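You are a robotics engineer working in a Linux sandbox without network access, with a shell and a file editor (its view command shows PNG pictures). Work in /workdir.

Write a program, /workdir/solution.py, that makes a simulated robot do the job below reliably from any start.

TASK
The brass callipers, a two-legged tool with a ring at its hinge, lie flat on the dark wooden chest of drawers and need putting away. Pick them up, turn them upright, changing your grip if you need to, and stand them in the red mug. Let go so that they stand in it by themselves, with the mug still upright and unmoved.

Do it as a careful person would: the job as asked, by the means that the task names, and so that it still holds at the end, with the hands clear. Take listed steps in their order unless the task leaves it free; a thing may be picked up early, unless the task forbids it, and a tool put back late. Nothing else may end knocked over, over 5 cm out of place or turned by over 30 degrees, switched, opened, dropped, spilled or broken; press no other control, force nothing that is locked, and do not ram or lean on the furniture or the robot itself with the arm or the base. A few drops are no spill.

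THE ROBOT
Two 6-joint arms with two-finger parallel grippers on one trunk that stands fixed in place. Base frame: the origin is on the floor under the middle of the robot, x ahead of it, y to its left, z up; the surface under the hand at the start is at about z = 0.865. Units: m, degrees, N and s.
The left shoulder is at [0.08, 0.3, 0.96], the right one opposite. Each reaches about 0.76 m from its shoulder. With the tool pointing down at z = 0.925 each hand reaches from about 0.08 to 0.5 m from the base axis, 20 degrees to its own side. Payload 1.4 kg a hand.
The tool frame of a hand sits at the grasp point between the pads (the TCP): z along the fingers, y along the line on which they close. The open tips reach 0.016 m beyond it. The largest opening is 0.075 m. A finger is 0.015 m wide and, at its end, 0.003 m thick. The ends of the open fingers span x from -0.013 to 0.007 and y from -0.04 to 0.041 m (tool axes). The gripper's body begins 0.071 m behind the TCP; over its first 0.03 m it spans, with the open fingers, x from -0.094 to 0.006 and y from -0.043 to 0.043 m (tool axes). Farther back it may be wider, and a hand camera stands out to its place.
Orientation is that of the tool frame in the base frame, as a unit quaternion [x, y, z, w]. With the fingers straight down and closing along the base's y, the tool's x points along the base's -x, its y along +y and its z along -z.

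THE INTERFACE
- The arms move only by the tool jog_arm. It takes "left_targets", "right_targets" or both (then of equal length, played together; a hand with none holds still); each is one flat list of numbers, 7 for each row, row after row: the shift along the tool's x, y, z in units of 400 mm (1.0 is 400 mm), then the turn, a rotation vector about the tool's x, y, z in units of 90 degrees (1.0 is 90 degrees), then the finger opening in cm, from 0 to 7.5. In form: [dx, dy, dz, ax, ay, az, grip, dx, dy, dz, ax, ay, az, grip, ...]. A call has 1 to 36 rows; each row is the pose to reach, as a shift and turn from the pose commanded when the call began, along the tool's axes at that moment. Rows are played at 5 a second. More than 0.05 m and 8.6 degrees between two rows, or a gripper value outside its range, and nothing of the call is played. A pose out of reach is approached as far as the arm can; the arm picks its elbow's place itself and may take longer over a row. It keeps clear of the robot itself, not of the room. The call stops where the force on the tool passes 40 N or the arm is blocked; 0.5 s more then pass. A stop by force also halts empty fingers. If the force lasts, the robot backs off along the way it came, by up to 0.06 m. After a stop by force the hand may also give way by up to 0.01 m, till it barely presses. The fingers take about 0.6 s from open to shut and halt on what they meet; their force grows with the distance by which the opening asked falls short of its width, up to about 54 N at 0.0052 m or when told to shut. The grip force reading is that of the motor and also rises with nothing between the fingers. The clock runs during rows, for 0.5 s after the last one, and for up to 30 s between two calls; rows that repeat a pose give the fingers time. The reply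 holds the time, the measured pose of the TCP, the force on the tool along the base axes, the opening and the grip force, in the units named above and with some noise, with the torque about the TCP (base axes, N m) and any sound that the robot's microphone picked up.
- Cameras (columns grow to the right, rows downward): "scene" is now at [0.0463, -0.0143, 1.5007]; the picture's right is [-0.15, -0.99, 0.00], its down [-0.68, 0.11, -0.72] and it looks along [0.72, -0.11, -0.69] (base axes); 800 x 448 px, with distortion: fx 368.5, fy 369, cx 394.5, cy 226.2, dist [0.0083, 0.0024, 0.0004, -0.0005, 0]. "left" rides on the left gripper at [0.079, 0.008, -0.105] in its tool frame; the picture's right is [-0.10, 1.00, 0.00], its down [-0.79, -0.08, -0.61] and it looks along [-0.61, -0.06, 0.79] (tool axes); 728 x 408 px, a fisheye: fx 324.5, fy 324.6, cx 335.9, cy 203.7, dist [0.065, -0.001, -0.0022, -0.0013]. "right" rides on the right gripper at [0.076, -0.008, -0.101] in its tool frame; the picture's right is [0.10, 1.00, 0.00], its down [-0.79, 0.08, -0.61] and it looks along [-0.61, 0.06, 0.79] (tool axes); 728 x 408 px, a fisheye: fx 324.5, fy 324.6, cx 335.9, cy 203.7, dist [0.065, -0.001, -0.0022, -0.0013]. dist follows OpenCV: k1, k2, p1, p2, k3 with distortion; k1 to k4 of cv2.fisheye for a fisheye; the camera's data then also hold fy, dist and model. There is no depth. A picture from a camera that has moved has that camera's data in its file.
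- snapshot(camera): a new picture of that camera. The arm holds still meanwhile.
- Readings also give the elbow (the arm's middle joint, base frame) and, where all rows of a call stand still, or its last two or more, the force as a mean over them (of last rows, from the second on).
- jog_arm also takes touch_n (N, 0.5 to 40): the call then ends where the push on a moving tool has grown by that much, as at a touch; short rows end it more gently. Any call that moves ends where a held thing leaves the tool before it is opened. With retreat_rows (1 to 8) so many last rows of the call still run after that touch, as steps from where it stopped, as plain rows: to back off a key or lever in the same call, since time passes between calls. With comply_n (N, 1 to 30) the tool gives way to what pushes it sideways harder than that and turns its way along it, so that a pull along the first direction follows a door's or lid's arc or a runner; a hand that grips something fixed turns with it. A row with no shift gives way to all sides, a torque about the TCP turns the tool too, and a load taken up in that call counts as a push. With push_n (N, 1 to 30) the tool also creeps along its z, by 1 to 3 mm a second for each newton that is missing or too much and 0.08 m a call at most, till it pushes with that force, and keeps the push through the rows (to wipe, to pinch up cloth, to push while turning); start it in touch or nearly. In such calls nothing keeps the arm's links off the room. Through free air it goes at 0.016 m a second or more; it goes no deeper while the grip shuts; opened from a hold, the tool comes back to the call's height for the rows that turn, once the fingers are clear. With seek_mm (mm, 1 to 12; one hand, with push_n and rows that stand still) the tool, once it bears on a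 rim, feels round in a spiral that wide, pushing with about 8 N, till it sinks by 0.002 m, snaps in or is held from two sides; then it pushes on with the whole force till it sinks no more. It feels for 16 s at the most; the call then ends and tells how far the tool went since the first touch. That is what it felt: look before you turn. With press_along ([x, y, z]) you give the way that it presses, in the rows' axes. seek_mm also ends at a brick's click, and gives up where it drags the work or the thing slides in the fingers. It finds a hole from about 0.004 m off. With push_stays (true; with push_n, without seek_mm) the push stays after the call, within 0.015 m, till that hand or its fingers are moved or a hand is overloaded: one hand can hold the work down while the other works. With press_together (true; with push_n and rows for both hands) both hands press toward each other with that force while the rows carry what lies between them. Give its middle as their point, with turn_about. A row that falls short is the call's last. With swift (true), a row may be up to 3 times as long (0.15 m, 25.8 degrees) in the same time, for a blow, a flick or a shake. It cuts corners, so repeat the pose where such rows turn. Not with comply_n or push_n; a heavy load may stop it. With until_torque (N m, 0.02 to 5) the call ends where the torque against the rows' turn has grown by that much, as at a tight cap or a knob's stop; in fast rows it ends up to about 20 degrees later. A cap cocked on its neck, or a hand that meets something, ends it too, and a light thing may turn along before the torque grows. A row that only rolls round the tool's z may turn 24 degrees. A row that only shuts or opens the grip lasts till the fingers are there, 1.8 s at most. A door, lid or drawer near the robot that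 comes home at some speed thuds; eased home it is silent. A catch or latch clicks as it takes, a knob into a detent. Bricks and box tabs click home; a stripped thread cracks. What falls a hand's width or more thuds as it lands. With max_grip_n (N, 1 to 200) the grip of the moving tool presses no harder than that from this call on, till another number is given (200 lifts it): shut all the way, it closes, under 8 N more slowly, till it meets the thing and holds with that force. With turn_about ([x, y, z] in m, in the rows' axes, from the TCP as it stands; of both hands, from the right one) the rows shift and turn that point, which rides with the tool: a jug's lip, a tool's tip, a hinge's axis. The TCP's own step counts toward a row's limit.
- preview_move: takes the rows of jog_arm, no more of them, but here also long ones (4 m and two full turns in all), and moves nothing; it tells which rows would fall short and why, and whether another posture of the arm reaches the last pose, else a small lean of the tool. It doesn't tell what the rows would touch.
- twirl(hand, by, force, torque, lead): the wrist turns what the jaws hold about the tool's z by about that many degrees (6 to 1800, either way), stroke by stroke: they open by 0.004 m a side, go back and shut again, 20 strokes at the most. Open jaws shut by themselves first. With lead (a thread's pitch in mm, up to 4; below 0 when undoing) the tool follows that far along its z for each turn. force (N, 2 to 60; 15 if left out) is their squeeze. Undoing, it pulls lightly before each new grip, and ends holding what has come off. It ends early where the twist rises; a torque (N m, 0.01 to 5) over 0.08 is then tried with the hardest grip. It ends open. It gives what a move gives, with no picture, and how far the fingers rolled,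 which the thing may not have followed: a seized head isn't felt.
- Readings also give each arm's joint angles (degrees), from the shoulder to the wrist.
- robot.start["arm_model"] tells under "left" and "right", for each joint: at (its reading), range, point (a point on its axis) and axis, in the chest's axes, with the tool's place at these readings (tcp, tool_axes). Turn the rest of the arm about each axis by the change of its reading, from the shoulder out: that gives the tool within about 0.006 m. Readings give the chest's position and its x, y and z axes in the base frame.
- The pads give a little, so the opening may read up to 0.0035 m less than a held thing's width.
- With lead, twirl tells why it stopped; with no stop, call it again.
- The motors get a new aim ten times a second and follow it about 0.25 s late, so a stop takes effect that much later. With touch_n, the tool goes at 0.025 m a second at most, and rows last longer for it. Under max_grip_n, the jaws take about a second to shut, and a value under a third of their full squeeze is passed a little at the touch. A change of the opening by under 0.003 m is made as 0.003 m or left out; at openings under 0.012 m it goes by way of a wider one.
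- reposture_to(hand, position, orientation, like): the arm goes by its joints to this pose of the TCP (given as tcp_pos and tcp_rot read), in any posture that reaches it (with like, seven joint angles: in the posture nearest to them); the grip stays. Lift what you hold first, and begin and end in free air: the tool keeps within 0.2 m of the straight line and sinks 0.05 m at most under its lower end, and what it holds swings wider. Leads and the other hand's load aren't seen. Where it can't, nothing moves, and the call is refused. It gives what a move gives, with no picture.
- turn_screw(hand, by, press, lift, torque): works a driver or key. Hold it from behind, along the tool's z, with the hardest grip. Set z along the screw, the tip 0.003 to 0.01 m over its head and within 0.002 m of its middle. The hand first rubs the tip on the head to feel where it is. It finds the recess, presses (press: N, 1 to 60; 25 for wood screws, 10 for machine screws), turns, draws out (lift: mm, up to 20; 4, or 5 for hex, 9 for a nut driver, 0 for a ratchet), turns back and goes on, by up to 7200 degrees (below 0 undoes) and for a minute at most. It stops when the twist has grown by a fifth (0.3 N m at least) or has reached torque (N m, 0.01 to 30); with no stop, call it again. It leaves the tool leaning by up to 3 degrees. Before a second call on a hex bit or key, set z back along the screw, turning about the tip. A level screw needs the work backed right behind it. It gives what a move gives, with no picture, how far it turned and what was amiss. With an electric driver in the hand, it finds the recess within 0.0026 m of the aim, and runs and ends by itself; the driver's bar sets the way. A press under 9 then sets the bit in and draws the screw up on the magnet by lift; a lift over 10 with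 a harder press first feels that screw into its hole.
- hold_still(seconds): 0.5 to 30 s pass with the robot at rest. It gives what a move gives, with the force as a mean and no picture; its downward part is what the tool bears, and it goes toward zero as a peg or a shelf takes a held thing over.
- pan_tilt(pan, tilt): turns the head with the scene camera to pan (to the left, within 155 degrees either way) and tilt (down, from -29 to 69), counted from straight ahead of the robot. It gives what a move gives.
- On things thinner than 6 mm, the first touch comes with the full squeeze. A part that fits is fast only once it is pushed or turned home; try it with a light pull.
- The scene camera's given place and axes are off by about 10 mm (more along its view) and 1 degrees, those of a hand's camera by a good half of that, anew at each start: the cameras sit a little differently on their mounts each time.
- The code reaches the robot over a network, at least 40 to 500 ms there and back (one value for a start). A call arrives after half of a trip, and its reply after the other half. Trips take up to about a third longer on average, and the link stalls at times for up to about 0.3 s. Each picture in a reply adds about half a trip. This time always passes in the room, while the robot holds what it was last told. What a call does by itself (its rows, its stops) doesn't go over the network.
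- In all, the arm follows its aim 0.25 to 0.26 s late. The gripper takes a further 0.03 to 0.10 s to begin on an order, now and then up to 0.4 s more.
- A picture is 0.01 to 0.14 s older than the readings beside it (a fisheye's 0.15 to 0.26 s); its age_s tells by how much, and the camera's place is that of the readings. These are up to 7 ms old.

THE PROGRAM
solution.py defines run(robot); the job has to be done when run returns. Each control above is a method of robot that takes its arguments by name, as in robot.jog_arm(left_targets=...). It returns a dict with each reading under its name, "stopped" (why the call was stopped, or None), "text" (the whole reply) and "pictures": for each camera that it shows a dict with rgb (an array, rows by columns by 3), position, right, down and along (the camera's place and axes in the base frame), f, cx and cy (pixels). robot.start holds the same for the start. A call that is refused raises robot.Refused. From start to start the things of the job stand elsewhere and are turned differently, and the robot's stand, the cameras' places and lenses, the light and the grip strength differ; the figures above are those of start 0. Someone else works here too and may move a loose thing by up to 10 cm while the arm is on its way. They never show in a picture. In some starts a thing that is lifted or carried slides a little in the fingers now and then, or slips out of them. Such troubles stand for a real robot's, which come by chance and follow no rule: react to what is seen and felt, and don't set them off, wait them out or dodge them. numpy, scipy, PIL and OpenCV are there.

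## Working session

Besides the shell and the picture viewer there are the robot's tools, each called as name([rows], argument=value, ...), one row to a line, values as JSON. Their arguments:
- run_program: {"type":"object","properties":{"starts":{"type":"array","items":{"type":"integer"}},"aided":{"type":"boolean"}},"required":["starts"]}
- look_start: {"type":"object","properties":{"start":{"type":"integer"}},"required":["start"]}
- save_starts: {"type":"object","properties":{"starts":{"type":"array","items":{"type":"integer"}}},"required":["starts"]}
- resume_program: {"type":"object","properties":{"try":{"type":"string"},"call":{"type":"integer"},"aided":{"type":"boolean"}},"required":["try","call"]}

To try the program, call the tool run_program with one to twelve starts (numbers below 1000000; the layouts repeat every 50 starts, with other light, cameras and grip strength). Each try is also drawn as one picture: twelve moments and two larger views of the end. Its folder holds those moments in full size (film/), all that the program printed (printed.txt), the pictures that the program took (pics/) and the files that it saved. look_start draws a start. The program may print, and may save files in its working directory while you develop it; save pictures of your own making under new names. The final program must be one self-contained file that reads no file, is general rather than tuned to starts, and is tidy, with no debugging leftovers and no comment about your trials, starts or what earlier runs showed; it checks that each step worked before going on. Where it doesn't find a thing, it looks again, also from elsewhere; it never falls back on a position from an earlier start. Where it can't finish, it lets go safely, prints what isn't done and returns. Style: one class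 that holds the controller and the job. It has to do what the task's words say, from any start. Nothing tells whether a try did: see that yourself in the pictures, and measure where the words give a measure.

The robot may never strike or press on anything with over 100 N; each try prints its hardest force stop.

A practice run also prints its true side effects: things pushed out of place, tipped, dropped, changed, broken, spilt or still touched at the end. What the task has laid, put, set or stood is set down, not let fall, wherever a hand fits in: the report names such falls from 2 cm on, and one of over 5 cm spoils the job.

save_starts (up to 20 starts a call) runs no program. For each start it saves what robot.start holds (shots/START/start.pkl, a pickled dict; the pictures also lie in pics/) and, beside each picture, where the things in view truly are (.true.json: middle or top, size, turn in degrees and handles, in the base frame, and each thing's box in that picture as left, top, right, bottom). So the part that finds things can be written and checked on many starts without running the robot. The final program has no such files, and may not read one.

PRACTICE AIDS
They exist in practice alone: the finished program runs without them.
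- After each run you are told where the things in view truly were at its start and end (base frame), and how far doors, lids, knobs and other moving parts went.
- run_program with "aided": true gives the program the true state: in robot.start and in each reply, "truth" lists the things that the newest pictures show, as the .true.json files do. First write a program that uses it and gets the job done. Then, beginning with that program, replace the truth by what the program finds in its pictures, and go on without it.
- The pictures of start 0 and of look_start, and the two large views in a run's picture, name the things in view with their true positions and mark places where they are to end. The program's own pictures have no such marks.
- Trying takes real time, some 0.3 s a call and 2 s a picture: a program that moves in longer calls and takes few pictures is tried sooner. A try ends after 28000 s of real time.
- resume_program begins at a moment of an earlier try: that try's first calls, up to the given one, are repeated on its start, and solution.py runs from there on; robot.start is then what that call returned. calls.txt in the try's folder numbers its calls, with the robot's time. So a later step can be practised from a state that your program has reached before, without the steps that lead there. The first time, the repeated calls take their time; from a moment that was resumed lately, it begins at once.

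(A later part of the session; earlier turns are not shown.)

```bash
cd /workdir; cat dev/build.sh; wc -l dev/src/*; cat dev/src/a_head.py
```

```text
#!/bin/bash
cd /workdir
if [ "$1" = final ]; then cat dev/src/a_head.py dev/src/b_job.py | grep -v '# DEV$' > solution.py
else cat dev/src/a_head.py dev/src/b_job.py dev/src/c_dev.py > solution.py; fi
python3 -m py_compile solution.py && wc -l solution.py
  496 dev/src/a_head.py
  992 dev/src/b_job.py
   42 dev/src/c_dev.py
 1530 total
"""Stand the brass callipers, ring up, in the red mug.

The callipers are carried by their hinge, taken from above so that the legs hang down once the
hand is level.  Where the hinge is beyond such a grip they are first drawn nearer by the legs.
Things are found by fitting their outlines to the pictures, and the free hand's camera guides
the tips into the mug.  After every slide or setback the job goes on from a fresh look.

A pose is a place and a matrix of axes; a load is the callipers' pose in the tool frame.
Units are metres and degrees.
"""
from collections import namedtuple
from contextlib import suppress
from itertools import product

import cv2
import numpy as np
from scipy import ndimage, signal
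from scipy.spatial.transform import Rotation

TOP = 0.865                       # height of the chest's top
UP = np.array([0.0, 0.0, 1.0])
SIDE = {'left': 1, 'right': -1}
OTHER = {'left': 'right', 'right': 'left'}
SHOULDER = {hand: np.array([0.06, 0.3 * side, 0.96]) for hand, side in SIDE.items()}
HAND_EYE = np.array([0.079, 0.0, -0.105])     # a hand's camera in its tool frame
WRIST = np.array([-0.044, 0.0, -0.1665])      # and its wrist
HAND_LENGTH = 0.24                            # from the axis on which the wrist nods


# ------------------------------------------------------------------------------------ geometry

def turn(axis, degrees):
    """Rotation matrices about one base axis, for a number or an array of angles."""
    angle = np.radians(np.asarray(degrees, float))
    vector = angle.reshape(-1, 1) * np.eye(3)['xyz'.index(axis)]
    return Rotation.from_rotvec(vector).as_matrix().reshape(angle.shape + (3, 3))


def orient(yaw, tilt):
    """Tool axes with the fingers tilted from straight down toward the heading yaw."""
    return turn('z', yaw) @ turn('y', -np.asarray(tilt, float)) @ np.diag([-1.0, 1.0, -1.0])


def rotation(vector):
    return Rotation.from_rotvec(vector, degrees=True).as_matrix()


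def rotation_vector(matrix):
    return Rotation.from_matrix(matrix).as_rotvec(degrees=True)


def carry(points, pos, rot):
    """Points of a body in the base frame, for one pose of it or for an array of poses."""
    return np.asarray(points) @ np.swapaxes(rot, -1, -2) + np.asarray(pos)[..., None, :]


def carry_balls(balls, pos, rot):
    """The same for balls (x, y, z, radius) and one pose."""
    return np.c_[carry(balls[:, :3], pos, rot), balls[:, 3]]


def unit(vector):
    return vector / np.linalg.norm(vector, axis=-1, keepdims=True)


def heading(vector):
    return np.degrees(np.arctan2(vector[..., 1], vector[..., 0]))


def wrap(degrees):
    return (degrees + 180) % 360 - 180


def circle(centre, radius, axis, count=32):
    """Points of a circle round one of the axes."""
    angle = np.linspace(0, 2 * np.pi, count, endpoint=False)[:, None]
    first, second = np.roll(np.eye(3), -'xyz'.index(axis), 0)[1:]
    return np.asarray(centre) + radius * (np.cos(angle) * first + np.sin(angle) * second)


def drooped(hand, pos, rot, degrees):
    """Where tool poses really are if the joints let the hand tip down so far from its readings.

    It tips about the wrist, and the arm gives so that a hand pointing down stays in its place.
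    """
    facing = turn('z', heading(pos + rot @ WRIST - SHOULDER[hand]))
    tipped = facing @ turn('y', degrees) @ np.swapaxes(facing, -1, -2) @ rot
    swing = tipped[..., 2] - rot[..., 2] + np.radians(degrees) * facing[..., 0]
    return pos + HAND_LENGTH * swing * [0.5, 0.5, 1], tipped


def joint_margin(hand, pos, rot):
    """Degrees that the tightest joint has left at these tool poses; negative out of reach."""
    wrist = pos + rot @ WRIST - SHOULDER[hand]
    x, y, z = np.moveaxis(turn('z', -heading(wrist)) @ rot, -1, 0)
    pitch = np.arctan2(z[..., 0], z[..., 2]) % (2 * np.pi)
    out = np.hypot(wrist[..., 0], wrist[..., 1]) - 0.02 - 0.074 * np.sin(pitch)
    rise = wrist[..., 2] - 0.074 * np.cos(pitch)
    upper, lower = 0.264, 0.2523
    cosine = (out ** 2 + rise ** 2 - upper ** 2 - lower ** 2) / (2 * upper * lower)
    bend = np.arccos(np.clip(cosine, -1, 1))
    shoulder = np.arctan2(out, rise) - np.arctan2(lower * np.sin(bend), upper + lower * cosine)
    nod = np.degrees(pitch - shoulder - bend) - 13.76
    across = np.stack([np.cos(pitch), 0 * pitch, -np.sin(pitch)], -1)
    roll = np.degrees(np.arctan2((y * across).sum(-1), (x * across).sum(-1)))
    swing = np.degrees(np.arcsin(np.clip(z[..., 1], -1, 1)))
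    return np.min([np.degrees(bend) - 10, 155 - np.degrees(bend), 88 - abs(nod),
                   80 - abs(swing), 118 - abs(roll)], 0)


# -------------------------------------------------------------------------------------- shapes
# A shape is a list of convex parts, each given by points.  The callipers' frame sits in the
# hinge, x toward the ring and z across their flat; the mug's sits under its middle.

LEG_LENGTH = 0.1295
HINGE_RADIUS = 0.0112
LEG = [(-0.004, 0.0048, 0.0036), (-0.0965, 0.0213, 0.0036), (-LEG_LENGTH, 0.0248, 0.0018)]
CALLIPERS = [np.vstack([circle([x, side * y, 0], r, 'x', 12) for x, y, r in LEG[i:i + 2]])
             for side in (1, -1) for i in (0, 1)]
CALLIPERS += [np.vstack([circle([0, 0, z], HINGE_RADIUS, 'z') for z in (0.003, 0.004)]),
              np.vstack([circle([x, 0, 0], 0.0043, 'x', 12) for x in (0.005, 0.0325)])]
TIPS = np.array([-LEG_LENGTH, 0, 0])
BALANCE = np.array([-0.035, 0, 0])
CALLIPERS_BALLS = np.array([(x, side * y, 0, r) for side in (1, -1) for x, y, r in (
    (0.043, 0, 0.016), (0.02, 0, 0.006), (0, 0, 0.011), (-0.03, 0.009, 0.004),
    (-0.06, 0.015, 0.004), (-0.095, 0.021, 0.004), (-LEG_LENGTH, 0.025, 0.002))])
LYING_HEIGHT = TOP + 0.005

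MUG_RADIUS, MUG_HEIGHT, MUG_DEPTH = 0.039, 0.095, 0.088
MUG_RIM = [circle([0, 0, MUG_HEIGHT], MUG_RADIUS, 'z', 48)]
MUG_WALL = [np.vstack([circle([0, 0, 0], MUG_RADIUS - 0.004, 'z', 48),
                       circle([0, 0, 0.005], MUG_RADIUS, 'z', 48), MUG_RIM[0]])]


def finger_ends(gap):
    """The last 30 mm of both fingers, in the tool frame."""
    sections = [(0.016, 0.003, 0.004, 0.0026), (0.0145, -0.0054, 0.0066, 0.0026),
                (0.006, -0.0138, 0.0066, 0.004), (-0.016, -0.0285, 0.0066, 0.0086)]
    return [np.array([[x, side * (gap / 2 + y), z] for z, back, front, thick in sections
                      for x in (back, front) for y in (0, thick)]) for side in (1, -1)]


def hand_balls(gap):
    """Balls (x, y, z, radius) that cover a hand and its camera; the fingertips come first."""
    fingers = [(x, side * (gap / 2 + y), z, r) for x, y, z, r in (
        (0, 0.002, 0.009, 0.007), (-0.008, 0.004, -0.014, 0.015), (-0.016, 0.006, -0.048, 0.024),
        (-0.044, 0.004, -0.044, 0.014)) for side in (1, -1)]
    rails = [(x, side * y, z, r) for x, y, z, r in (
        (-0.02, 0.03, -0.085, 0.026), (-0.056, 0.033, -0.069, 0.015),
        (-0.084, 0.033, -0.069, 0.015)) for side in (1, -1)]
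    body = [(-0.08, 0, -0.073, 0.02), (-0.044, 0, -0.11, 0.05), (-0.044, 0, -0.17, 0.05),
            (0.04, 0, -0.115, 0.015), (0.087, 0, -0.113, 0.022)]
    return np.array(fingers + rails + body)


# -------------------------------------------------------------------------------------- vision

def without_cast(rgb):
    """A picture's colours, scaled so that its palest things are a slightly warm white."""
    colours = cv2.blur(rgb, (5, 5))[::3, ::3].reshape(-1, 3)
    colours = colours[colours.max(1) < 245]
    paleness = colours.min(1)
    white = np.median(colours[paleness >= np.percentile(paleness, 95)], 0) + 1
    wanted = np.clip(white / white[1], (1.04, 1, 0.8), (1.2, 1, 0.96)) * white[1]
    return np.minimum(rgb * wanted / white, 255).astype(np.float32)


def view_of(picture):
    """A picture with its camera as arrays."""
    axes = np.array([picture['right'], picture['down'], picture['along']], float).T
    left, _, right = np.linalg.svd(axes)
    return {'rgb': without_cast(picture['rgb']), 'rot': left @ right,
            'pos': np.array(picture['position'], float),
            'focal': np.array([picture['f'], picture.get('fy', picture['f'])]),
            'centre': np.array([picture['cx'], picture['cy']]),
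            'dist': list(picture.get('dist', [])) + [0.0] * 5,
            'fisheye': picture.get('model') == 'fisheye'}


def reseated(view, before, after):
    """The same picture, taken by a hand that was in the pose after instead of the pose before."""
    turned = after[1] @ before[1].T
    pos = after[0] + turned @ (view['pos'] - before[0])
    return {**view, 'pos': pos, 'rot': turned @ view['rot']}


def project(view, points):
    """The pixels at which the camera sees these points."""
    x, y, z = np.moveaxis((points - view['pos']) @ view['rot'], -1, 0)
    k = view['dist']
    if view['fisheye']:
        radius = np.hypot(x, y) + 1e-12
        angle = np.arctan2(radius, z)
        gain = angle * np.polyval([k[3], k[2], k[1], k[0], 1], np.minimum(angle, 1.4) ** 2) / radius
        u, v = x * gain, y * gain
    else:
        x, y = x / np.maximum(z, 1e-3), y / np.maximum(z, 1e-3)
        square = x * x + y * y
        gain = np.polyval([k[4], k[1], k[0], 1], np.minimum(square, 3))
        u = x * gain + 2 * k[2] * x * y + k[3] * (square + 2 * x * x)
        v = y * gain + 2 * k[3] * x * y + k[2] * (square + 2 * y * y)
    return np.stack([u, v], -1) * view['focal'] + view['centre']


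def sample(image, pixels, outside=0.0):
    """The image's values at these pixels."""
    if image.ndim == 3:
        return np.stack([sample(plane, pixels, outside) for plane in np.moveaxis(image, -1, 0)], -1)
    return ndimage.map_coordinates(image, [pixels[..., 1], pixels[..., 0]], order=1, cval=outside)


def plane_grid(xs, ys, z):
    x, y = np.meshgrid(xs, ys, indexing='ij')
    return np.stack([x, y, np.full_like(x, z)], -1)


def wood_colour(view):
    """The middle colour of the brown that the camera sees on the work top, or None."""
    grid = plane_grid(np.arange(0.40, 0.70, 0.005), np.arange(-0.40, 0.25, 0.005), TOP)
    colours = sample(view['rgb'], project(view, grid)).reshape(-1, 3)
    r, g, b = colours.T
    brown = (r - b > 0.4 * r + 5) & (g - b > 0.15 * (r - b)) & (g - b < 0.63 * (r - b))
    return np.median(colours[brown], 0) if brown.sum() > 300 else None


def colour_maps(view, wood):
    """How much each pixel looks like brass, red or white glaze, a finger and so on, 0 to 1."""
    r, g, b = np.moveaxis(cv2.GaussianBlur(view['rgb'], (0, 0), 0.6), -1, 0)
    yellow = g - b - (r - b) * (wood[1] - wood[2]) / (wood[0] - wood[2])
    brass = np.minimum(yellow, 2 * (r - g)) / (r + g + 60) / 0.09
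    red = np.minimum(-yellow / (r + 40) / 0.2, (r - g) / (r + 20) / 0.5)
    white = (np.minimum(g, b) - wood[2]) / (1.5 * wood[0])
    tint = (np.maximum(r, g) - b) / (wood[0] - wood[2])
    finger = np.minimum(1.15 - tint / 0.8, 1.7 - g / wood[0])
    clutter = np.maximum(np.minimum(1.5 - tint / 0.5, 2 - g / wood[1]),
                         abs(yellow) / (r + g + 60) / 0.12)
    maps = {'brass': brass, 'red': red, 'white': white, 'finger': finger, 'clutter': clutter}
    return {name: np.clip(image, 0, 1).astype(np.float32) for name, image in maps.items()}


def silhouette(view, parts, pos, rot, spacing=3.0):
    """Points round a shape as the camera sees it, and their outward normals in the picture."""
    eye = (view['pos'] - pos) @ rot
    middle = np.vstack(parts).mean(0) - eye
    ahead = unit(middle)
    right = unit(np.cross(ahead, [0.31, 0.52, 0.79]))
    frame = np.stack([right, np.cross(ahead, right), ahead], -1)

    def flatten(points):
        local = (points - eye) @ frame
        return (local[:, :2] / local[:, 2:] * view['focal'][0]).astype(np.float32)

    hulls = [part[cv2.convexHull(flatten(part), returnPoints=False)[:, 0]] for part in parts]
    flats = [flatten(hull) for hull in hulls]
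    points, tangents = [], []
    for hull, flat in zip(hulls, flats):
        edges = np.roll(hull, -1, 0) - hull
        ends = np.r_[0, np.cumsum(np.linalg.norm(np.roll(flat, -1, 0) - flat, axis=1))]
        where = np.interp(np.arange(0.5, ends[-1], spacing), ends, np.arange(len(ends)))
        index = where.astype(int) % len(hull)
        along = hull[index] + edges[index] * (where % 1)[:, None]
        keep = [all(cv2.pointPolygonTest(other, p.tolist(), True) < 0.3 for other in flats
                    if other is not flat) for p in flatten(along)]
        points.append(along[keep])
        tangents.append(unit(edges[index][keep]))
    points, tangents = np.vstack(points), np.vstack(tangents)
    step = unit(project(view, carry(points + 1e-4 * tangents, pos, rot))
                - project(view, carry(points, pos, rot)))
    return points, np.stack([step[:, 1], -step[:, 0]], -1)


def fit_outline(view, layers, pos, rot, spread, reaches):
    """Move a shape till its outline lies on the edges of the pictures that go with it.

    layers holds (image, parts) pairs, spread the expected error of the given pose (three
    shifts, three turns, base axes) and reaches how many pixels to search in each round.
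    Gives the pose and, for each layer, the share of the outline that found its edge.
    """
    spread = np.asarray(spread, float)

    def place(x):
        return pos + x[:3] * spread[:3], rotation(x[3:6] * spread[3:]) @ rot

    x = np.zeros(7)               # the pose's change, then how far blur moves all edges out
    for reach in reaches:
        offsets = np.arange(-reach - 1, reach + 1.1, 0.25)
        rows, misses, strengths = [], [], []
        for image, parts in layers:
            points, normals = silhouette(view, parts, *place(x))
            pixels = project(view, carry(points, *place(x)))
            lines = pixels[:, None] + normals[:, None] * offsets[:, None]
            profile = sample(image, lines, np.nan)
            drop = np.nan_to_num(profile[:, :-8] - profile[:, 8:])
            drop = ndimage.gaussian_filter1d(drop, 1.5, axis=1)
            best = np.argmax(drop * np.exp(-0.5 * (offsets[4:-4] / reach) ** 2), 1)
            misses.append(offsets[4:-4][best] - 0.5 * x[6])
            strengths.append(np.clip((drop.max(1) - 0.08) / 0.15, 0, 1))
            moved = [project(view, carry(points, *place(x + 0.01 * e))) for e in np.eye(7)[:6]]
            outward = ((moved - pixels) * normals).sum(-1).T / 0.01
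            rows.append(np.c_[outward, np.full(len(best), 0.5)])
        slope, miss, strength = np.vstack(rows), np.hstack(misses), np.hstack(strengths)
        step = np.zeros(7)
        for scale in np.linspace(reach, max(0.7, reach / 4), 5):
            weight = strength / (1 + ((miss - slope @ step) / scale) ** 2) ** 2 / 2
            weighted = slope.T * weight
            step = np.linalg.solve(weighted @ slope + np.eye(7), weighted @ miss - x)
        x += step
    shares = [np.mean(s * (abs(m - r @ step) < 1.5)) for r, m, s in zip(rows, misses, strengths)]
    return *place(x), shares


def search_callipers(view, brass, xs, ys, yaws, step=0.002):
    """The best match of callipers lying with the hinge within xs and ys: score, place, heading."""
    pad = 0.15
    grid = plane_grid(np.arange(xs[0] - pad, xs[1] + pad, step),
                      np.arange(ys[0] - pad, ys[1] + pad, step), LYING_HEIGHT)
    flat = cv2.GaussianBlur(sample(brass, project(view, grid)), (0, 0), 1.0)
    border = int(pad / step)
    hinges = np.argwhere(cv2.blur(flat, (5, 5))[border:-border, border:-border] > 0.25) + border
    along = np.linspace(-0.045, -0.122, 12)
    spine = np.interp(-along, [-x for x, _, _ in LEG], [y for _, y, _ in LEG])
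    lines = [np.c_[along, spine], np.c_[along, -spine]]
    lines.append(np.c_[np.linspace(-0.008, 0.025, 12), np.zeros(12)])
    flanks = np.array([0.011, 0.011, 0.018])[:, None, None] * [0, 1]
    probes = np.array([lines, lines + flanks, lines - flanks])
    best = (0.0, None, None)
    for yaw in yaws if len(hinges) else []:
        shifts = np.rint(probes @ turn('z', yaw)[:2, :2].T / step).astype(int)
        cells = hinges[:, None, None, None] + shifts
        values = flat[cells[..., 0], cells[..., 1]]
        ridge = (values[:, 0] - values[:, 1:].max(1)).mean(-1)
        score = (ridge.min(-1) + ridge.mean(-1)) / 2
        if score.max() > best[0]:
            best = (score.max(), grid[tuple(hinges[score.argmax()])], yaw)
    return best


def search_mug(view, maps, places):
    """The best match of the mug standing at one of these places: score and place."""
    facing = turn('z', heading(view['pos'] - places))
    ring = circle([0, 0, 0], 1, 'z', 16)
    near = ring[ring[:, 0] > 0.3] * MUG_RADIUS
    wall = np.vstack([near + z * UP for z in (0.015, 0.045, 0.075)])
    beside = [[0, side * (MUG_RADIUS + 0.012), z] for side in (1, -1) for z in (0.02, 0.05, 0.08)]
    mouth = ring * (MUG_RADIUS - 0.006) + MUG_HEIGHT * UP

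    def mean(name, points):
        return sample(maps[name], project(view, carry(points, places, facing))).mean(-1)

    score = (mean('red', wall) - mean('red', beside) - mean('red', mouth)
             + np.minimum(mean('white', mouth), 0.5)) / 1.5
    return score.max(), places[score.argmax()]


def handle_headings(view, red, mug):
    """The headings in which the mug's handle may point: where it is seen, or else hidden."""
    headings = np.arange(0, 360, 10)
    bow = [[r, 0, z] for r, z in ((0.056, 0.081), (0.066, 0.073), (0.071, 0.058), (0.068, 0.042),
                                  (0.058, 0.028))]
    pixels = project(view, carry(bow, mug, turn('z', headings)))
    body = cv2.convexHull(project(view, MUG_WALL[0] + mug).astype(np.float32))
    open_to_view = np.array([[cv2.pointPolygonTest(body, p.tolist(), True) < -2 for p in row]
                             for row in pixels])
    seen = sample(ndimage.maximum_filter(red, 3), pixels)
    score = ((np.minimum(seen, 0.6) - 0.3) * open_to_view).sum(1)
    return headings[score > score.max() - 0.65]


def front_edge(view):
    """Where the top ends toward the robot: a glint with the top drawer's dark gap below it."""
    xs = np.arange(0.22, 0.52, 0.001)
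    scores = []
    for slope in np.arange(-0.048, 0.05, 0.006):
        grid = plane_grid(xs, np.arange(-0.2, 0.16, 0.004), TOP)
        grid[..., 0] += slope * grid[..., 1]
        light = np.log(sample(view['rgb'], project(view, grid), np.nan).sum(-1) + 10)
        ridge = np.nan_to_num(light[3:-3] - (light[:-6] + light[6:]) / 2)
        line = np.clip(ridge, -0.15, 0.15).mean(1)
        scores.append(line[14:] - ndimage.minimum_filter1d(line, 7)[:-14])
    score = max(scores, key=np.max)
    return xs[17:-3][score > 0.85 * score.max()].max() - 0.005


def shelf_corner(view, white, edge):
    """The near corner of the pale shelf that rises from the top's left end."""
    ys = np.arange(0.0, 0.5, 0.002)
    pale = sample(white, project(view, plane_grid(edge + np.arange(0.2, 0.42, 0.01), ys, TOP)), 1)
    stretch = ndimage.minimum_filter1d(np.median(pale, 0), 15, origin=-7)[:-15]
    return np.array([edge + 0.13, ys[np.argmax(stretch > 0.7 * stretch.max())] - 0.01])


def finger_offset(view, image, pos, rot, gap):
    """How far from their read place the camera shows its own fingers, or None."""
    parts = finger_ends(gap)
    points, normals = silhouette(view, parts, pos, rot, 5)
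    across, ahead = np.arange(-0.018, 0.0181, 0.002), np.arange(-0.024, 0.0241, 0.006)
    shifts = np.stack(np.meshgrid(across, across, ahead), -1).reshape(-1, 3) @ view['rot'].T
    pixels = project(view, carry(points, pos + shifts, rot))
    score = (sample(image, pixels - 3 * normals) - sample(image, pixels + 3 * normals)).mean(1)
    found, _, (share,) = fit_outline(view, [(image, parts)], pos + shifts[score.argmax()], rot,
                                     [0.01] * 3 + [0.5] * 3, (6, 4, 2))
    return found - pos if share > 0.45 else None


def match_callipers(view, brass, pos, rot, shown=LEG_LENGTH):
    """How well callipers in each of these poses match, from the ring to this far down the legs."""
    down = np.linspace(0.012, shown - 0.003, 14)
    spine = np.interp(down, [-x for x, _, _ in LEG], [y for _, y, _ in LEG])
    probes = np.vstack([np.c_[-down, spine], np.c_[-down, -spine], [[0.015, 0], [0.025, 0]]])
    points = carry(np.c_[probes, np.zeros(len(probes))], pos, rot)
    axis = rot[..., None, :, 0]
    aside = unit(np.cross(axis, points - view['pos'])) * 0.011

    def seen(where):
        return sample(brass, project(view, where))

    score = (seen(points) - (seen(points + aside) + seen(points - aside)) / 2).mean(-1)
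    if shown < LEG_LENGTH:
        return score
    ends = points[..., [13, 27], :]
    return score + 0.2 * (seen(ends) - seen(ends - 0.007 * axis)).mean(-1)


def find_held(view, brass, tips, axes):
    """The tips' place, the axes and the share of outline found, for hanging callipers.

    The pads keep them from twisting: a fit that twists far has laid both legs on one.
    """
    ahead = unit((tips - view['pos']) * [1, 1, 0])
    aside, lean = (a.reshape(-1, 1) for a in np.meshgrid(
        np.arange(-0.03, 0.0301, 0.0015), np.arange(-8, 9, 2)))
    rot = rotation(lean * ahead) @ axes
    fits = []
    for height in np.arange(-0.035, 0.015, 0.007):
        pos = tips + aside * np.cross(ahead, UP) + height * UP - rot @ TIPS
        best = match_callipers(view, brass, pos, rot).argmax()
        fits.append(fit_outline(view, [(brass, CALLIPERS)], pos[best], rot[best],
                                [0.003] * 3 + [2, 2, 1.2], (4, 3, 2, 2)))

    def merit(fit):
        twist = abs(rotation_vector(axes.T @ fit[1])[0])
        return fit[2][0] + match_callipers(view, brass, *fit[:2]) - max(0, twist - 3.5) / 10

    pos, rot, (share,) = max(fits, key=merit)
    return pos + rot @ TIPS, rot, share


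def find_gripped(view, brass, hinge, axes):
    """The hinge's place, the axes and the share of outline found, from the holding hand's camera.

    The hinge stays between the fingertips, so its distance from the camera is kept.  A pose far
    from the given one has to fit clearly better than one close to it.
    """
    hinge, axes = (hinge - view['pos']) @ view['rot'], view['rot'].T @ axes
    local = {**view, 'pos': np.zeros(3), 'rot': np.eye(3)}
    pitch, roll, down = (a.ravel() for a in np.meshgrid(
        np.arange(-44, 45, 4), np.arange(-24, 25, 3), np.arange(-0.021, 0.0091, 0.002)))
    pos, rot = hinge + down[:, None] * [0, 1, 0], axes @ turn('z', roll) @ turn('y', pitch)
    best = match_callipers(local, brass, pos, rot, 0.06).argmax()
    close, far = (fit_outline(local, [(brass, CALLIPERS)], *guess,
                              [0.002, 0.002, 0.0001, 3, 0.5, 3], (9, 9, 6, 4, 2))
                  for guess in ((hinge, axes), (pos[best], rot[best])))
    pos, rot, (share,) = far if far[2][0] > close[2][0] + 0.06 else close
    return view['pos'] + view['rot'] @ pos, view['rot'] @ rot, share


def legs_in_mouth(view, maps, mug, axes):
    """Whether both legs cross the white of the mug's mouth and neither hangs before its wall."""
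    mouth = mug + MUG_HEIGHT * UP
    back = unit((view['pos'] - mug) * [1, 1, 0])
    aside = np.cross(UP, back)
    band = (mouth + np.arange(-0.034, 0.0341, 0.001)[:, None, None] * aside
            + np.arange(0, 0.0061, 0.0015)[:, None] * axes[:, 0])
    r, _, b = np.moveaxis(sample(view['rgb'], project(view, band)), -1, 0)
    tint = ndimage.gaussian_filter1d(np.median(r - b, 1), 0.8) / (np.median(r) + 15)
    legs = len(signal.find_peaks(tint, prominence=0.13, distance=7)[0])
    wall = (mouth + MUG_RADIUS * (turn('z', np.arange(-70, 71, 2)) @ back)[:, None]
            - np.arange(0.004, 0.011, 0.002)[:, None] * UP)
    outside = sample(maps['brass'], project(view, wall)).mean(1).max() > 0.3
    one_behind_the_other = abs(axes[:, 1] @ aside) < 0.25
    return legs >= (1 if one_behind_the_other else 2) and not outside


def stands_in_mug(view, maps, mug):
    """Whether the picture shows brass in the mug's mouth and the hinge end sticking out of it."""
    way, lean, spin, back = np.array(list(product(
        range(0, 360, 5), range(0, 35, 2), (-24, -8, 8, 24, 90), (-0.005, 0.008, 0.02)))).T
    rot = turn('z', way) @ turn('y', lean - 90) @ turn('x', spin)
    tips = mug + (MUG_HEIGHT - MUG_DEPTH) * UP - back[:, None] * turn('z', way)[..., 0]
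    above = match_callipers(view, maps['brass'], tips - rot @ TIPS, rot, shown=0.04).max()
    span = np.arange(-0.03, 0.0301, 0.002)
    grid = plane_grid(span, span, MUG_HEIGHT)
    mouth = mug + grid[np.hypot(grid[..., 0], grid[..., 1]) < 0.03]
    dull, bright = np.percentile(sample(maps['brass'], project(view, mouth)), (25, 92))
    CallipersJob.log('standing', above + 1.5 * (bright - dull), above)  # DEV
    return above + 1.5 * (bright - dull) > 0.8
```

```bash
cd /workdir; sed -n 1,500p dev/src/b_job.py
```

```text
# ----------------------------------------------------------------------------------------- job

PINCH = np.array([0.0, 0.0, 0.016])     # the middle between the fingertips, in the tool frame

# A spot to grip: its place on the callipers, the fingers' turn and opening, the widths that
# they may close to, and their greatest tilt.
Spot = namedtuple('Spot', 'place slant opening widths steepest')
HINGE = Spot(np.zeros(3), 0, 0.046, (0.016, 0.026), 22)
LEG_SPOTS = [Spot(np.array([x, side * y, 0]), -10 * side, 0.034, (0.003, 0.013), 42)
             for x, y in ((-0.075, 0.0175), (-0.09, 0.020)) for side in (1, -1)]
Grip = namedtuple('Grip', 'hand spot facing tilt')      # facing: 0 toward the ring, 180 the tips
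Hold = namedtuple('Hold', 'hand taken load')            # taken: the tool's pose as it gripped

ATTEMPTS = 26
LOW = TOP + 0.05                        # a hand under this height rises before it travels
HOVER = 0.06                            # how far the tips pass above the mug's rim
HELD_UP = 0.012                         # a tool this far above its command is resting on something
RING_AT_REST = np.array([[0.064, 0, 0.16, 0.012]])      # as a ball, from under the mug's middle
USUAL_DROOP = 3                         # what guiding the hands by their cameras makes up for
BEST_TILT = 10                          # lays the ends of the fingers flat on the top
EMPTY = 0.003                           # fingers shut farther than this hold nothing
FIRST_PULLS = ((0, 0, 0), (-0.03, 0, 0), (-0.06, 0, 0), (0, 0.04, 0), (0, -0.04, 0))
SPARES = {0.02: 0, 0.01: 1.5, 0.0: 4}   # reach to spare at the mug, and the cost of having no more
ASIDES = (0, 8, -8, 16, -16, 25, 35, 45, -25)   # how far the hand may turn from its arm at the mug
MAP_XS, MAP_YS = np.arange(0.2, 0.95, 0.003), np.arange(-0.75, 0.45, 0.003)


class Setback(Exception):
    """A step did not work; the job goes on from a fresh look."""


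def between(start, end, step, swing):
    """Evenly spaced poses after start up to end, at most step (m) and swing (degrees) apart."""
    shift, spin = end[0] - start[0], rotation_vector(end[1] @ start[1].T)
    count = int(np.ceil(max(1, np.linalg.norm(shift) / step, np.linalg.norm(spin) / swing)))
    return [(start[0] + shift * part, rotation(spin * part) @ start[1])
            for part in np.arange(1, count + 1) / count]


def along_path(start, path, step=0.02, swing=5):
    """The places and the axes of such poses all along a path."""
    poses = []
    for first, second in zip([start, *path], path):
        poses += between(first, second, step, swing)
    return np.array([pos for pos, _ in poses]), np.array([rot for _, rot in poses])


def short_of(wanted, actual):
    """By how much actual falls short of wanted; zero where it does not."""
    return np.maximum(0, wanted - actual)


def blend(sightings):
    """The vector that best fits these (vector, rows that weigh its error) pairs."""
    return np.linalg.lstsq(np.vstack([rows for _, rows in sightings]),
                           np.hstack([rows @ vector for vector, rows in sightings]), rcond=None)[0]


def grip_pose(hinge, yaw, grip, height=0.0):
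    """Tool poses with the fingertips at a height over a spot of the lying callipers."""
    rot = orient(yaw + grip.facing + grip.spot.slant, grip.tilt)
    return hinge + turn('z', yaw) @ grip.spot.place + (height - 0.005) * UP - rot @ PINCH, rot


def as_load(tool, hinge, axes):
    """The load for callipers seen in this pose; the pads hold the hinge's disc square to them."""
    pos, rot = tool
    along = axes[:, 0] @ rot
    flat = unit(np.cross(along, [0, 1, 0]))
    return (hinge - pos) @ rot * [1, 0, 1], np.stack([along, np.cross(flat, along), flat], -1)


class CallipersJob:
    """The controller and the job."""

    def __init__(self, robot):
        self.robot = robot
        self.readings = robot.start
        self.droop = dict.fromkeys(SIDE, 0.0)     # how far a hand tips down from its read pose
        self.to_gauge = 2 * list(SIDE)            # a hand gets a second try at that
        self.aim = {hand: self.pose(hand) for hand in SIDE}
        self.halted = {}                          # by hand: where the robot has dropped its aim
        self.opening = {hand: 0.075 for hand in SIDE}
        self.wood = dict.fromkeys(('scene', *SIDE), (80.0, 45.0, 15.0))
        self.mount = {}                   # by hand: where its camera shows the tool, tool axes
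        self.scene_shift = np.zeros(3)    # brings the scene camera's places to the arm's
        self.mug = None
        self.columns = None               # mug and handle as upright cylinders (x, y, radius, top)
        self.edge = None                  # x of the top's front edge
        self.shelf = None                 # x and y of the corner of what stands at its left end
        self.clutter = None               # map of the top: distance to the nearest other thing
        self.pale = None                  # map of the top: where brass is hard to see
        self.map_origin = None
        self.berth = 0.06                 # room to keep; less once scene_shift is known
        self.failed_grips = []
        self.failed_takes = 0             # each one asks for more reach to spare at the next
        self.hold = None

    # ----------------------------------------------------------------------------------- motion

    def pose(self, hand):
        rot = Rotation.from_quat(self.readings[hand + '_tcp_rot']).as_matrix()
        return drooped(hand, np.array(self.readings[hand + '_tcp_pos']), rot, self.droop[hand])

    def as_read(self, hand, pos, rot):
        """These tool poses as the motors read them."""
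        return drooped(hand, pos, rot, -self.droop[hand])

    def margin(self, hand, pos, rot):
        """Degrees of reach to spare, both where the tool is and where it is read to be."""
        return np.minimum(joint_margin(hand, pos, rot),
                          joint_margin(hand, *self.as_read(hand, pos, rot)))

    def gap(self, hand):
        return self.readings[hand + '_finger_gap']

    def move(self, hand, path, step=0.035, swing=7, rest=0, exact=True, **options):
        """Go through the poses of path in straight lines.

        A stop on the way is a setback; if exact, so is a pose that is out of reach.  A drooping
        arm may be called blocked although it has arrived, which is not.
        """
        poses = list(zip(*along_path(self.halted.get(hand, self.aim[hand]), path, step, swing)))
        poses += poses[-1:] * rest
        while poses:
            batch, poses = poses[:36], poses[36:]
            origin, axes = self.as_read(hand, *self.halted.get(hand, self.aim[hand]))
            rows = [np.r_[(pos - origin) @ axes / 0.4, rotation_vector(axes.T @ rot) / 90,
                          self.opening[hand] * 100]
                    for pos, rot in (self.as_read(hand, *pose) for pose in batch)]
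            self.readings = self.robot.jog_arm(**{hand + '_targets': np.ravel(rows).tolist()},
                                               **options)
            self.aim[hand] = batch[-1]
            self.halted.pop(hand, None)
            stopped = self.readings['stopped']
            if stopped and 'blocked' in stopped and np.linalg.norm(self.lag(hand)) < 0.025:
                self.halted[hand] = self.pose(hand)
            elif stopped or 'out of reach' in self.readings['text']:
                self.aim[hand] = self.pose(hand)
                if stopped or exact:
                    raise Setback(stopped or f'the {hand} arm fell short')

    def shift(self, hand, by, **options):
        pos, rot = self.aim[hand]
        self.move(hand, [(pos + by, rot)], **options)

    def lag(self, hand):
        """How far the soft joints leave the tool from its command."""
        return self.pose(hand)[0] - self.aim[hand][0]

    def settle(self, hand, within=0.002, rounds=3):
        """Bring the tool to the pose last commanded, by commanding beyond it."""
        goal = self.aim[hand]
        for _ in range(rounds):
            pos, rot = self.pose(hand)
            miss, askew = goal[0] - pos, goal[1] @ rot.T
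            if np.linalg.norm(miss) > 0.05:
                raise Setback(f'the {hand} arm did not get to its aim')
            if np.linalg.norm(miss) < within and np.linalg.norm(rotation_vector(askew)) < 1.5:
                return
            self.move(hand, [(self.aim[hand][0] + 0.85 * miss, askew @ self.aim[hand][1])], rest=1)

    def steer(self, hand, place, within=None):
        """Go to a place from where the tool really is, then make up for its lag sideways."""
        self.shift(hand, place - self.pose(hand)[0], step=0.008)
        for _ in range(3 if within else 0):
            pos, rot = self.pose(hand)
            aside = (place - pos) @ rot[:, 1]
            if abs(aside) < within:
                return
            self.shift(hand, aside * rot[:, 1], rest=1)

    def set_opening(self, hand, opening, **options):
        self.opening[hand] = opening
        self.move(hand, [self.aim[hand]], rest=2, **options)

    def rise(self, hand, height):
        """Go straight up, tilting the fingers outward only as far as the wrist needs."""
        pos, rot = self.aim[hand]
        outward = turn('z', heading(pos - SHOULDER[hand]))
        path = []
        for up in (height / 3, height):
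            rots = outward @ turn('y', -np.linspace(0, min(200 * up, 20), 9)) @ outward.T @ rot
            margins = np.minimum(self.margin(hand, pos + up * UP, rots), 7)
            path.append((pos + up * UP, rots[margins.argmax()]))
        self.move(hand, path, step=0.015, exact=False)

    def room(self, pos, rot, balls):
        """The least distance from a body's balls to the mug and the shelf, for each pose."""
        centres = carry(balls[:, :3], pos, rot)
        beside = np.linalg.norm(centres[..., None, :2] - self.columns[:, :2], axis=-1)
        above = centres[..., None, 2] - self.columns[:, 3]
        mug = np.hypot(np.maximum(beside - self.columns[:, 2], 0), np.maximum(above, 0)).min(-1)
        shelf = np.linalg.norm(np.maximum(self.shelf - centres[..., :2], 0), axis=-1)
        return (np.minimum(mug, shelf) - balls[:, 3]).min(-1)

    def travel(self, hand, goal, load=None, exact=True):
        """Go to a pose by the first of a few routes that is within reach and clear of things."""
        start = self.aim[hand]
        balls = hand_balls(self.opening[hand])
        if load is not None:
            balls = np.vstack([balls, carry_balls(CALLIPERS_BALLS, *load)])

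        def drawn_in(pose, up, back, straighten=0.0):
            out = (pose[0] - SHOULDER[hand]) * [1, 1, 0]
            easy = orient(heading(out), max(25, np.degrees(np.arccos(-pose[1][2, 2]))))
            rot = rotation(straighten * rotation_vector(easy @ pose[1].T)) @ pose[1]
            return pose[0] + up * UP - back * unit(out), rot

        detours = [(0.05, 0.02), (0.02, 0.07), (0.10, 0.05), (0.07, 0.12), (0.15, 0.10),
                   (0.06, 0.04, 0.5), (0.10, 0.05, 1), (0.15, 0.10, 1)]
        firsts, lasts = ([[]] + [[drawn_in(pose, *detour)] for detour in detours]
                         for pose in (start, goal))
        best, best_rating = None, -0.015 if exact else -np.inf
        for first, last in sorted(product(firsts, lasts), key=lambda pair: len(pair[0] + pair[1])):
            route = first + last + [goal]
            pos, rot = along_path(start, route)
            least = min(3, self.margin(hand, *start), self.margin(hand, *goal)) - 0.5
            rating = min(0, self.margin(hand, pos, rot).min() - least) / 100
            if self.mug is not None:
                ends = min(self.berth, self.room(*start, balls), self.room(*goal, balls))
                rating += min(0, self.room(pos, rot, balls).min() - ends + 0.002)
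            lowest = (carry(balls[:, :3], pos, rot)[..., 2] - balls[:, 3]).min(-1)
            rating += min(0, lowest.min() - min(lowest[0], lowest[-1], TOP + 0.04) + 0.003)
            if rating > best_rating:
                best, best_rating = route, rating
            if rating == 0:
                break
        if best is None:
            raise Setback(f'no clear way for the {hand} hand')
        self.move(hand, best, exact=exact)

    def park(self, hand, out=0.0):
        """Take an empty hand up and then back beside the trunk, out of the head's view."""
        pos = self.pose(hand)[0]
        home = np.array([0.25, (0.36 + out) * SIDE[hand], 0.99]), orient(0, 15)
        if np.linalg.norm(pos - home[0]) < 0.025:
            return
        if pos[2] < LOW:
            self.rise(hand, LOW + 0.02 - pos[2])
        self.travel(hand, home, exact=False)
        if np.linalg.norm(self.lag(hand)) > 0.012:
            self.aim[hand] = self.pose(hand)

    # ---------------------------------------------------------------------------------- looking

    def look(self, camera):
        """A new picture, with the camera's place put right as far as it is known, and its maps."""
        view = view_of(self.robot.snapshot(camera=camera)['pictures'][camera])
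        wood = wood_colour(view)
        if wood is not None:
            self.wood[camera] = wood
        maps = colour_maps(view, self.wood[camera])
        if camera == 'scene':
            view['pos'] += self.scene_shift
            return view, maps
        pos, rot = self.pose(camera)
        view = reseated(view, self.as_read(camera, pos, rot), (pos, rot))
        view['pos'] -= rot @ self.mount.get(camera, np.zeros(3))
        return view, maps

    def find_mug(self, view, maps, near=None):
        """The middle of the mug's mouth and its axes as this picture shows them, or None."""
        if near is None:
            places = plane_grid(self.edge + np.arange(0, 0.5, 0.006),
                                self.shelf[1] + np.arange(-0.9, 0.03, 0.006), TOP)
            spread, least = [0.015, 0.015, 0.001, 0.5, 0.5, 0.01], (0.42, 0.5)
        else:
            ray, span = unit(near - view['pos']), np.arange(-0.06, 0.061, 0.004)
            aside = unit(np.cross(ray, UP))
            shifts = np.stack(np.meshgrid(span[5::5], span, span), -1)
            places = near + shifts @ [ray, aside, np.cross(aside, ray)]
            spread, least = [0.02, 0.02, 0.015, 4, 4, 0.01], (0.3, 0.3)
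        score, place = search_mug(view, maps, places.reshape(-1, 3))
        if score < 0.4:
            return None
        layers = [(maps['red'], MUG_WALL), (maps['white'], MUG_RIM)]
        place, axes, shares = fit_outline(view, layers, place, np.eye(3), spread,
                                          (5, 3, 2) if near is None else (10, 7, 5, 3, 2))
        self.log('mug', round(score, 2), place, rotation_vector(axes), shares)  # DEV
        return (place + MUG_HEIGHT * axes[:, 2], axes) if all(np.greater(shares, least)) else None

    def note_mug(self, view, maps):
        """Bring the mug's place up to date from a scene picture; tells whether it was seen."""
        found = self.find_mug(view, maps)
        if found is None:
            return False
        place = found[0] - MUG_HEIGHT * UP
        if self.mug is None or np.linalg.norm(place - self.mug) > 0.008:
            ways = turn('z', handle_headings(view, maps['red'], place))[:, :2, 0]
            handle = [[*(place[:2] + way * out), 0.013, TOP + 0.087]
                      for way, out in product(ways, (0.05, 0.065))]
            self.columns = np.array([[*place[:2], MUG_RADIUS, TOP + MUG_HEIGHT], *handle])
        self.mug = place
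        return True

    def look_at_mug(self, camera):
        """A new picture and its maps, with the camera's place reckoned from the mug; or None."""
        view, maps = self.look(camera)
        if camera == 'scene':
            return (view, maps) if self.note_mug(view, maps) else None
        mug = self.find_mug(view, maps, self.mug)
        if mug is None:
            return None
        view['pos'] = self.mug + MUG_HEIGHT * UP + (view['pos'] - mug[0]) @ mug[1]
        view['rot'] = mug[1].T @ view['rot']
        return view, maps

    def mug_has_moved(self, view, maps):
        before = self.mug
        return self.note_mug(view, maps) and np.linalg.norm(self.mug - before) > 0.008

    def find_lying(self, view, maps):
        """The hinge's place and the heading of the lying callipers in a scene picture, or None."""
        xs, ys = (self.edge - 0.01, self.edge + 0.5), (-0.68, 0.36)
        score, hinge, yaw = search_callipers(view, maps['brass'], xs, ys, np.arange(-180, 180, 3))
        if score < 0.15:
            return None
        hinge, axes, (share,) = fit_outline(
            view, [(maps['brass'], CALLIPERS)], hinge, turn('z', yaw),
            [0.01, 0.01, 0.001, 0.5, 0.5, 5], (3, 2, 2))
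        self.log('lying', round(score, 2), hinge, heading(axes[:, 0]), share)  # DEV
        return (np.r_[hinge[:2], LYING_HEIGHT], heading(axes[:, 0])) if share > 0.65 else None

    def map_top(self, view, maps, hinge, yaw):
        """Map how far each place on the top is from other things, and where it is pale."""
        grid = plane_grid(MAP_XS, MAP_YS, TOP)
        pixels = project(view, grid)
        self.map_origin = grid[0, 0]
        own = carry(CALLIPERS_BALLS[:, :3], hinge, turn('z', yaw))
        apart = np.linalg.norm(grid[..., None, :] - own, axis=-1) - CALLIPERS_BALLS[:, 3]
        other = (apart.min(-1) > 0.018) & (grid[..., 0] > self.edge + 0.02)
        taken = (cv2.GaussianBlur(sample(maps['clutter'], pixels, 1), (0, 0), 0.8) > 0.5) & other
        self.clutter = ndimage.distance_transform_edt(~taken) * 0.003
        self.pale = ((sample(maps['white'], pixels) > 0.3) & other).astype(float)
        self.keep('map', (taken, self.pale, self.edge, hinge, yaw, self.columns))  # DEV

    def on_map(self, layer, points):
        return sample(layer, (points - self.map_origin)[..., 1::-1] / 0.003)

    def shift_scene(self, offset):
        """Move all that the head has seen, and will see, to where a hand finds it."""
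        self.scene_shift = self.scene_shift + offset
        self.map_origin = self.map_origin + offset
        self.mug = self.mug + offset
        self.columns[:, :2] += offset[:2]
        self.shelf = self.shelf + offset[:2]
        self.edge += offset[0]
        self.berth = 0.035

    def survey(self):
        """Look over the top with both hands aside: the lying callipers, or None if they stand."""
        for pan, tilt, out in ((0, 55, 0), (20, 48, 0.08), (-25, 60, 0.08), (0, 42, 0.14)):
            for hand in SIDE:
                self.park(hand, out)
            if abs(np.subtract(self.readings['head pan, tilt'], (pan, tilt))).max() > 1.5:
                self.readings = self.robot.pan_tilt(pan=pan, tilt=tilt)
            view, maps = self.look('scene')
            self.edge = front_edge(view)
            self.shelf = shelf_corner(view, maps['white'], self.edge)
            self.log('edge', self.edge, 'shelf', self.shelf)  # DEV
            if not self.note_mug(view, maps):
                continue
            if stands_in_mug(view, maps, self.mug):
                return None
            lying = self.find_lying(view, maps)
            if lying is not None:
                self.map_top(view, maps, *lying)
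                return lying
        raise Setback('the mug or the callipers are not to be seen')

    def mug_post(self, way, tilt, distance):
        """The tool pose that has the mug's mouth in front of its camera, clear of the fingers."""
        rot = orient(way, tilt)
        eye = self.mug + MUG_HEIGHT * UP - distance * orient(way, tilt + 27)[:, 2]
        return eye - rot @ HAND_EYE, rot

    def seen_droop(self, hand, view, maps, guess):
        """The hand's droop by the lean and the height of the mug in its picture, or None."""
        tool = self.pose(hand)
        pos, rot = drooped(hand, *tool, guess)
        mug = self.find_mug(reseated(view, tool, (pos, rot)), maps, self.mug)
        if mug is None:
            return None
        out = (mug[0] - pos + HAND_LENGTH * rot[:, 2]) * [1, 1, 0]
        lean, rise = -mug[1][:, 2] @ unit(out), (mug[0][2] - TOP - MUG_HEIGHT) / np.linalg.norm(out)
        self.log('droop', hand, guess, np.degrees(lean), np.degrees(rise))  # DEV
        return guess + np.degrees(lean + rise) / 2

    def gauge(self, hand):
        """Sight the upright mug, and from now on allow for a droop beyond the usual."""
        posts = [self.mug_post(heading(self.mug - SHOULDER[hand]), tilt, distance)
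                 for distance, tilt in product((0.37, 0.42, 0.33, 0.5, 0.29), (33, 42, 22))]
        post = max(posts, key=lambda post: min(8, self.margin(hand, *post)))
        self.travel(hand, post, exact=False)
        if self.mug_has_moved(*self.look('scene')):
            raise Setback('the mug has been moved')
        view, maps = self.look(hand)
        for guess in (0, 10, -10):
            rough = self.seen_droop(hand, view, maps, guess)
            droop = None if rough is None else self.seen_droop(hand, view, maps, rough)
            if droop is not None:
                break
        else:
            raise Setback(f'the {hand} hand does not see the mug')
        self.log('gauged', hand, droop, 'margin', self.margin(hand, *post), post[0])  # DEV
        self.to_gauge = [other for other in self.to_gauge if other != hand]
        if abs(droop) > USUAL_DROOP:
            self.droop[hand] += droop
            self.aim[hand] = drooped(hand, *self.aim[hand], droop)

    def inspect(self, hand, hinge, yaw):
        """The pose of the lying callipers as the hand's own camera shows it.

        They lie level, so a slope of theirs is really the hand's, and their place allows for it.
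        """
        view, maps = self.look(hand)
        pos, rot = self.pose(hand)
        if hand not in self.mount:
            offset = finger_offset(view, maps['finger'], pos, rot, self.gap(hand))
            if offset is None:
                raise Setback('the hand camera does not show the fingers clearly')
            self.mount[hand] = offset @ rot
            view['pos'] -= offset
            self.log('mount', self.mount[hand])  # DEV
        xs, ys = hinge[:2, None] + [-0.06, 0.06]
        yaws = yaw + np.arange(-16, 17, 2)
        score, place, turned = search_callipers(view, maps['brass'], xs, ys, yaws)
        if score > 0.2:
            place, axes, (share,) = fit_outline(
                view, [(maps['brass'], CALLIPERS)], place, turn('z', turned),
                [0.02, 0.02, 0.012, 3, 3, 5], (12, 10, 7, 5, 3, 2))
            self.log('inspect', round(score, 2), place, rotation_vector(axes @ turn('z', -yaw)), share)  # DEV
            if share > 0.55:
                return pos + turn('z', heading(axes[:, 0])) @ axes.T @ (place - pos), axes
        raise Setback('the callipers are not where they were seen')

    def follow(self, hand, hinge, axes, shown):
        """Their pose from close by, where only so much of the legs is sure to show."""
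        view, maps = self.look(hand)
        span = np.arange(-0.016, 0.0161, 0.002)
        places = hinge + plane_grid(span, span, 0).reshape(-1, 3)
        scores = match_callipers(view, maps['brass'], places, axes, shown)
        place, found, (share,) = fit_outline(
            view, [(maps['brass'], CALLIPERS)], places[scores.argmax()], axes,
            [0.01, 0.01, 0.002, 1, 1, 3], (12, 9, 6, 4, 2))
        self.log('follow', round(scores.max(), 2), place, place - hinge, rotation_vector(found @ axes.T), share)  # DEV
        if share < 0.22:
            raise Setback('the callipers are not where they were seen')
        return place, found

    # --------------------------------------------------------------------------------- planning

    def grip_fits(self, hinge, yaw, grip, room):
        """Whether the hand can come down on callipers in these poses with this grip."""
        pos, rot = grip_pose(hinge, yaw, grip)
        return ((self.margin(grip.hand, pos, rot) > 4)
                & (self.margin(grip.hand, pos + 0.02 * UP, rot) > 2)
                & (self.room(pos, rot, hand_balls(grip.spot.opening)) > room))

    def hinge_tilt(self, hand, hinge, yaw, most, spare, room=0.015):
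        """The best tilt up to most for taking the hinge with reach to spare; infinite for none."""
        farther = hinge + spare * unit((hinge - SHOULDER[hand]) * [1, 1, 0])
        tilts = np.full(np.shape(yaw), np.inf)
        for tilt in sorted(range(2, most + 1, 2), key=lambda tilt: -abs(tilt - BEST_TILT + 0.5)):
            grip = Grip(hand, HINGE, 0, tilt)
            fits = self.grip_fits(hinge, yaw, grip, room) & self.grip_fits(farther, yaw, grip, 0)
            tilts = np.where(fits, tilt, tilts)
        pose = grip_pose(hinge, yaw, Grip(hand, HINGE, 0, 0))
        tips = carry(hand_balls(HINGE.opening)[:2, :3], *pose)
        return np.where(self.on_map(self.clutter, tips).min(-1) > room / 2, tilts, np.inf)

    def standing_pose(self, hand, load, spares):
        """The tool pose that holds the callipers' tips in the mug's mouth, or None.

        They lean a little away from the hand, so that they have only a short way to the rim,
        and so far that the fingers never point above level.  Some reach is left to spare, and
        where it can be, the ring comes to rest clear of the shelf.
        """
        least_lean = np.degrees(np.arctan2(load[1][2, 0], -load[1][0, 0]))
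        outward = heading(self.mug - SHOULDER[hand])
        ways = outward - SIDE[hand] * np.array(ASIDES)
        rooms = ((0.025, 0), (0.015, 0), (0.015, -np.inf), (0.006, -np.inf))
        for spare, (hand_room, ring_room), lean, way in product(spares, rooms, (11, 7), ways):
            axes = turn('z', way) @ turn('y', max(lean, least_lean) - 90)
            rot = axes @ load[1].T
            pos = self.entry(axes) - rot @ (load[0] + load[1] @ TIPS)
            ends = pos + np.outer([-MUG_DEPTH, HOVER, HOVER], UP)
            ends[2] += spare * turn('z', outward)[:, 0]
            if (self.margin(hand, ends, rot).min() > 2
                    and self.room(ends[0], rot, hand_balls(0.05)[4:]) > hand_room
                    and self.room(self.mug, turn('z', way), RING_AT_REST) > ring_room):
                return pos, rot
        return None

    def carriers(self):
        """For each hand that can reach the mug: its most tilt at the hinge, and its cost."""
        carriers = {}
```

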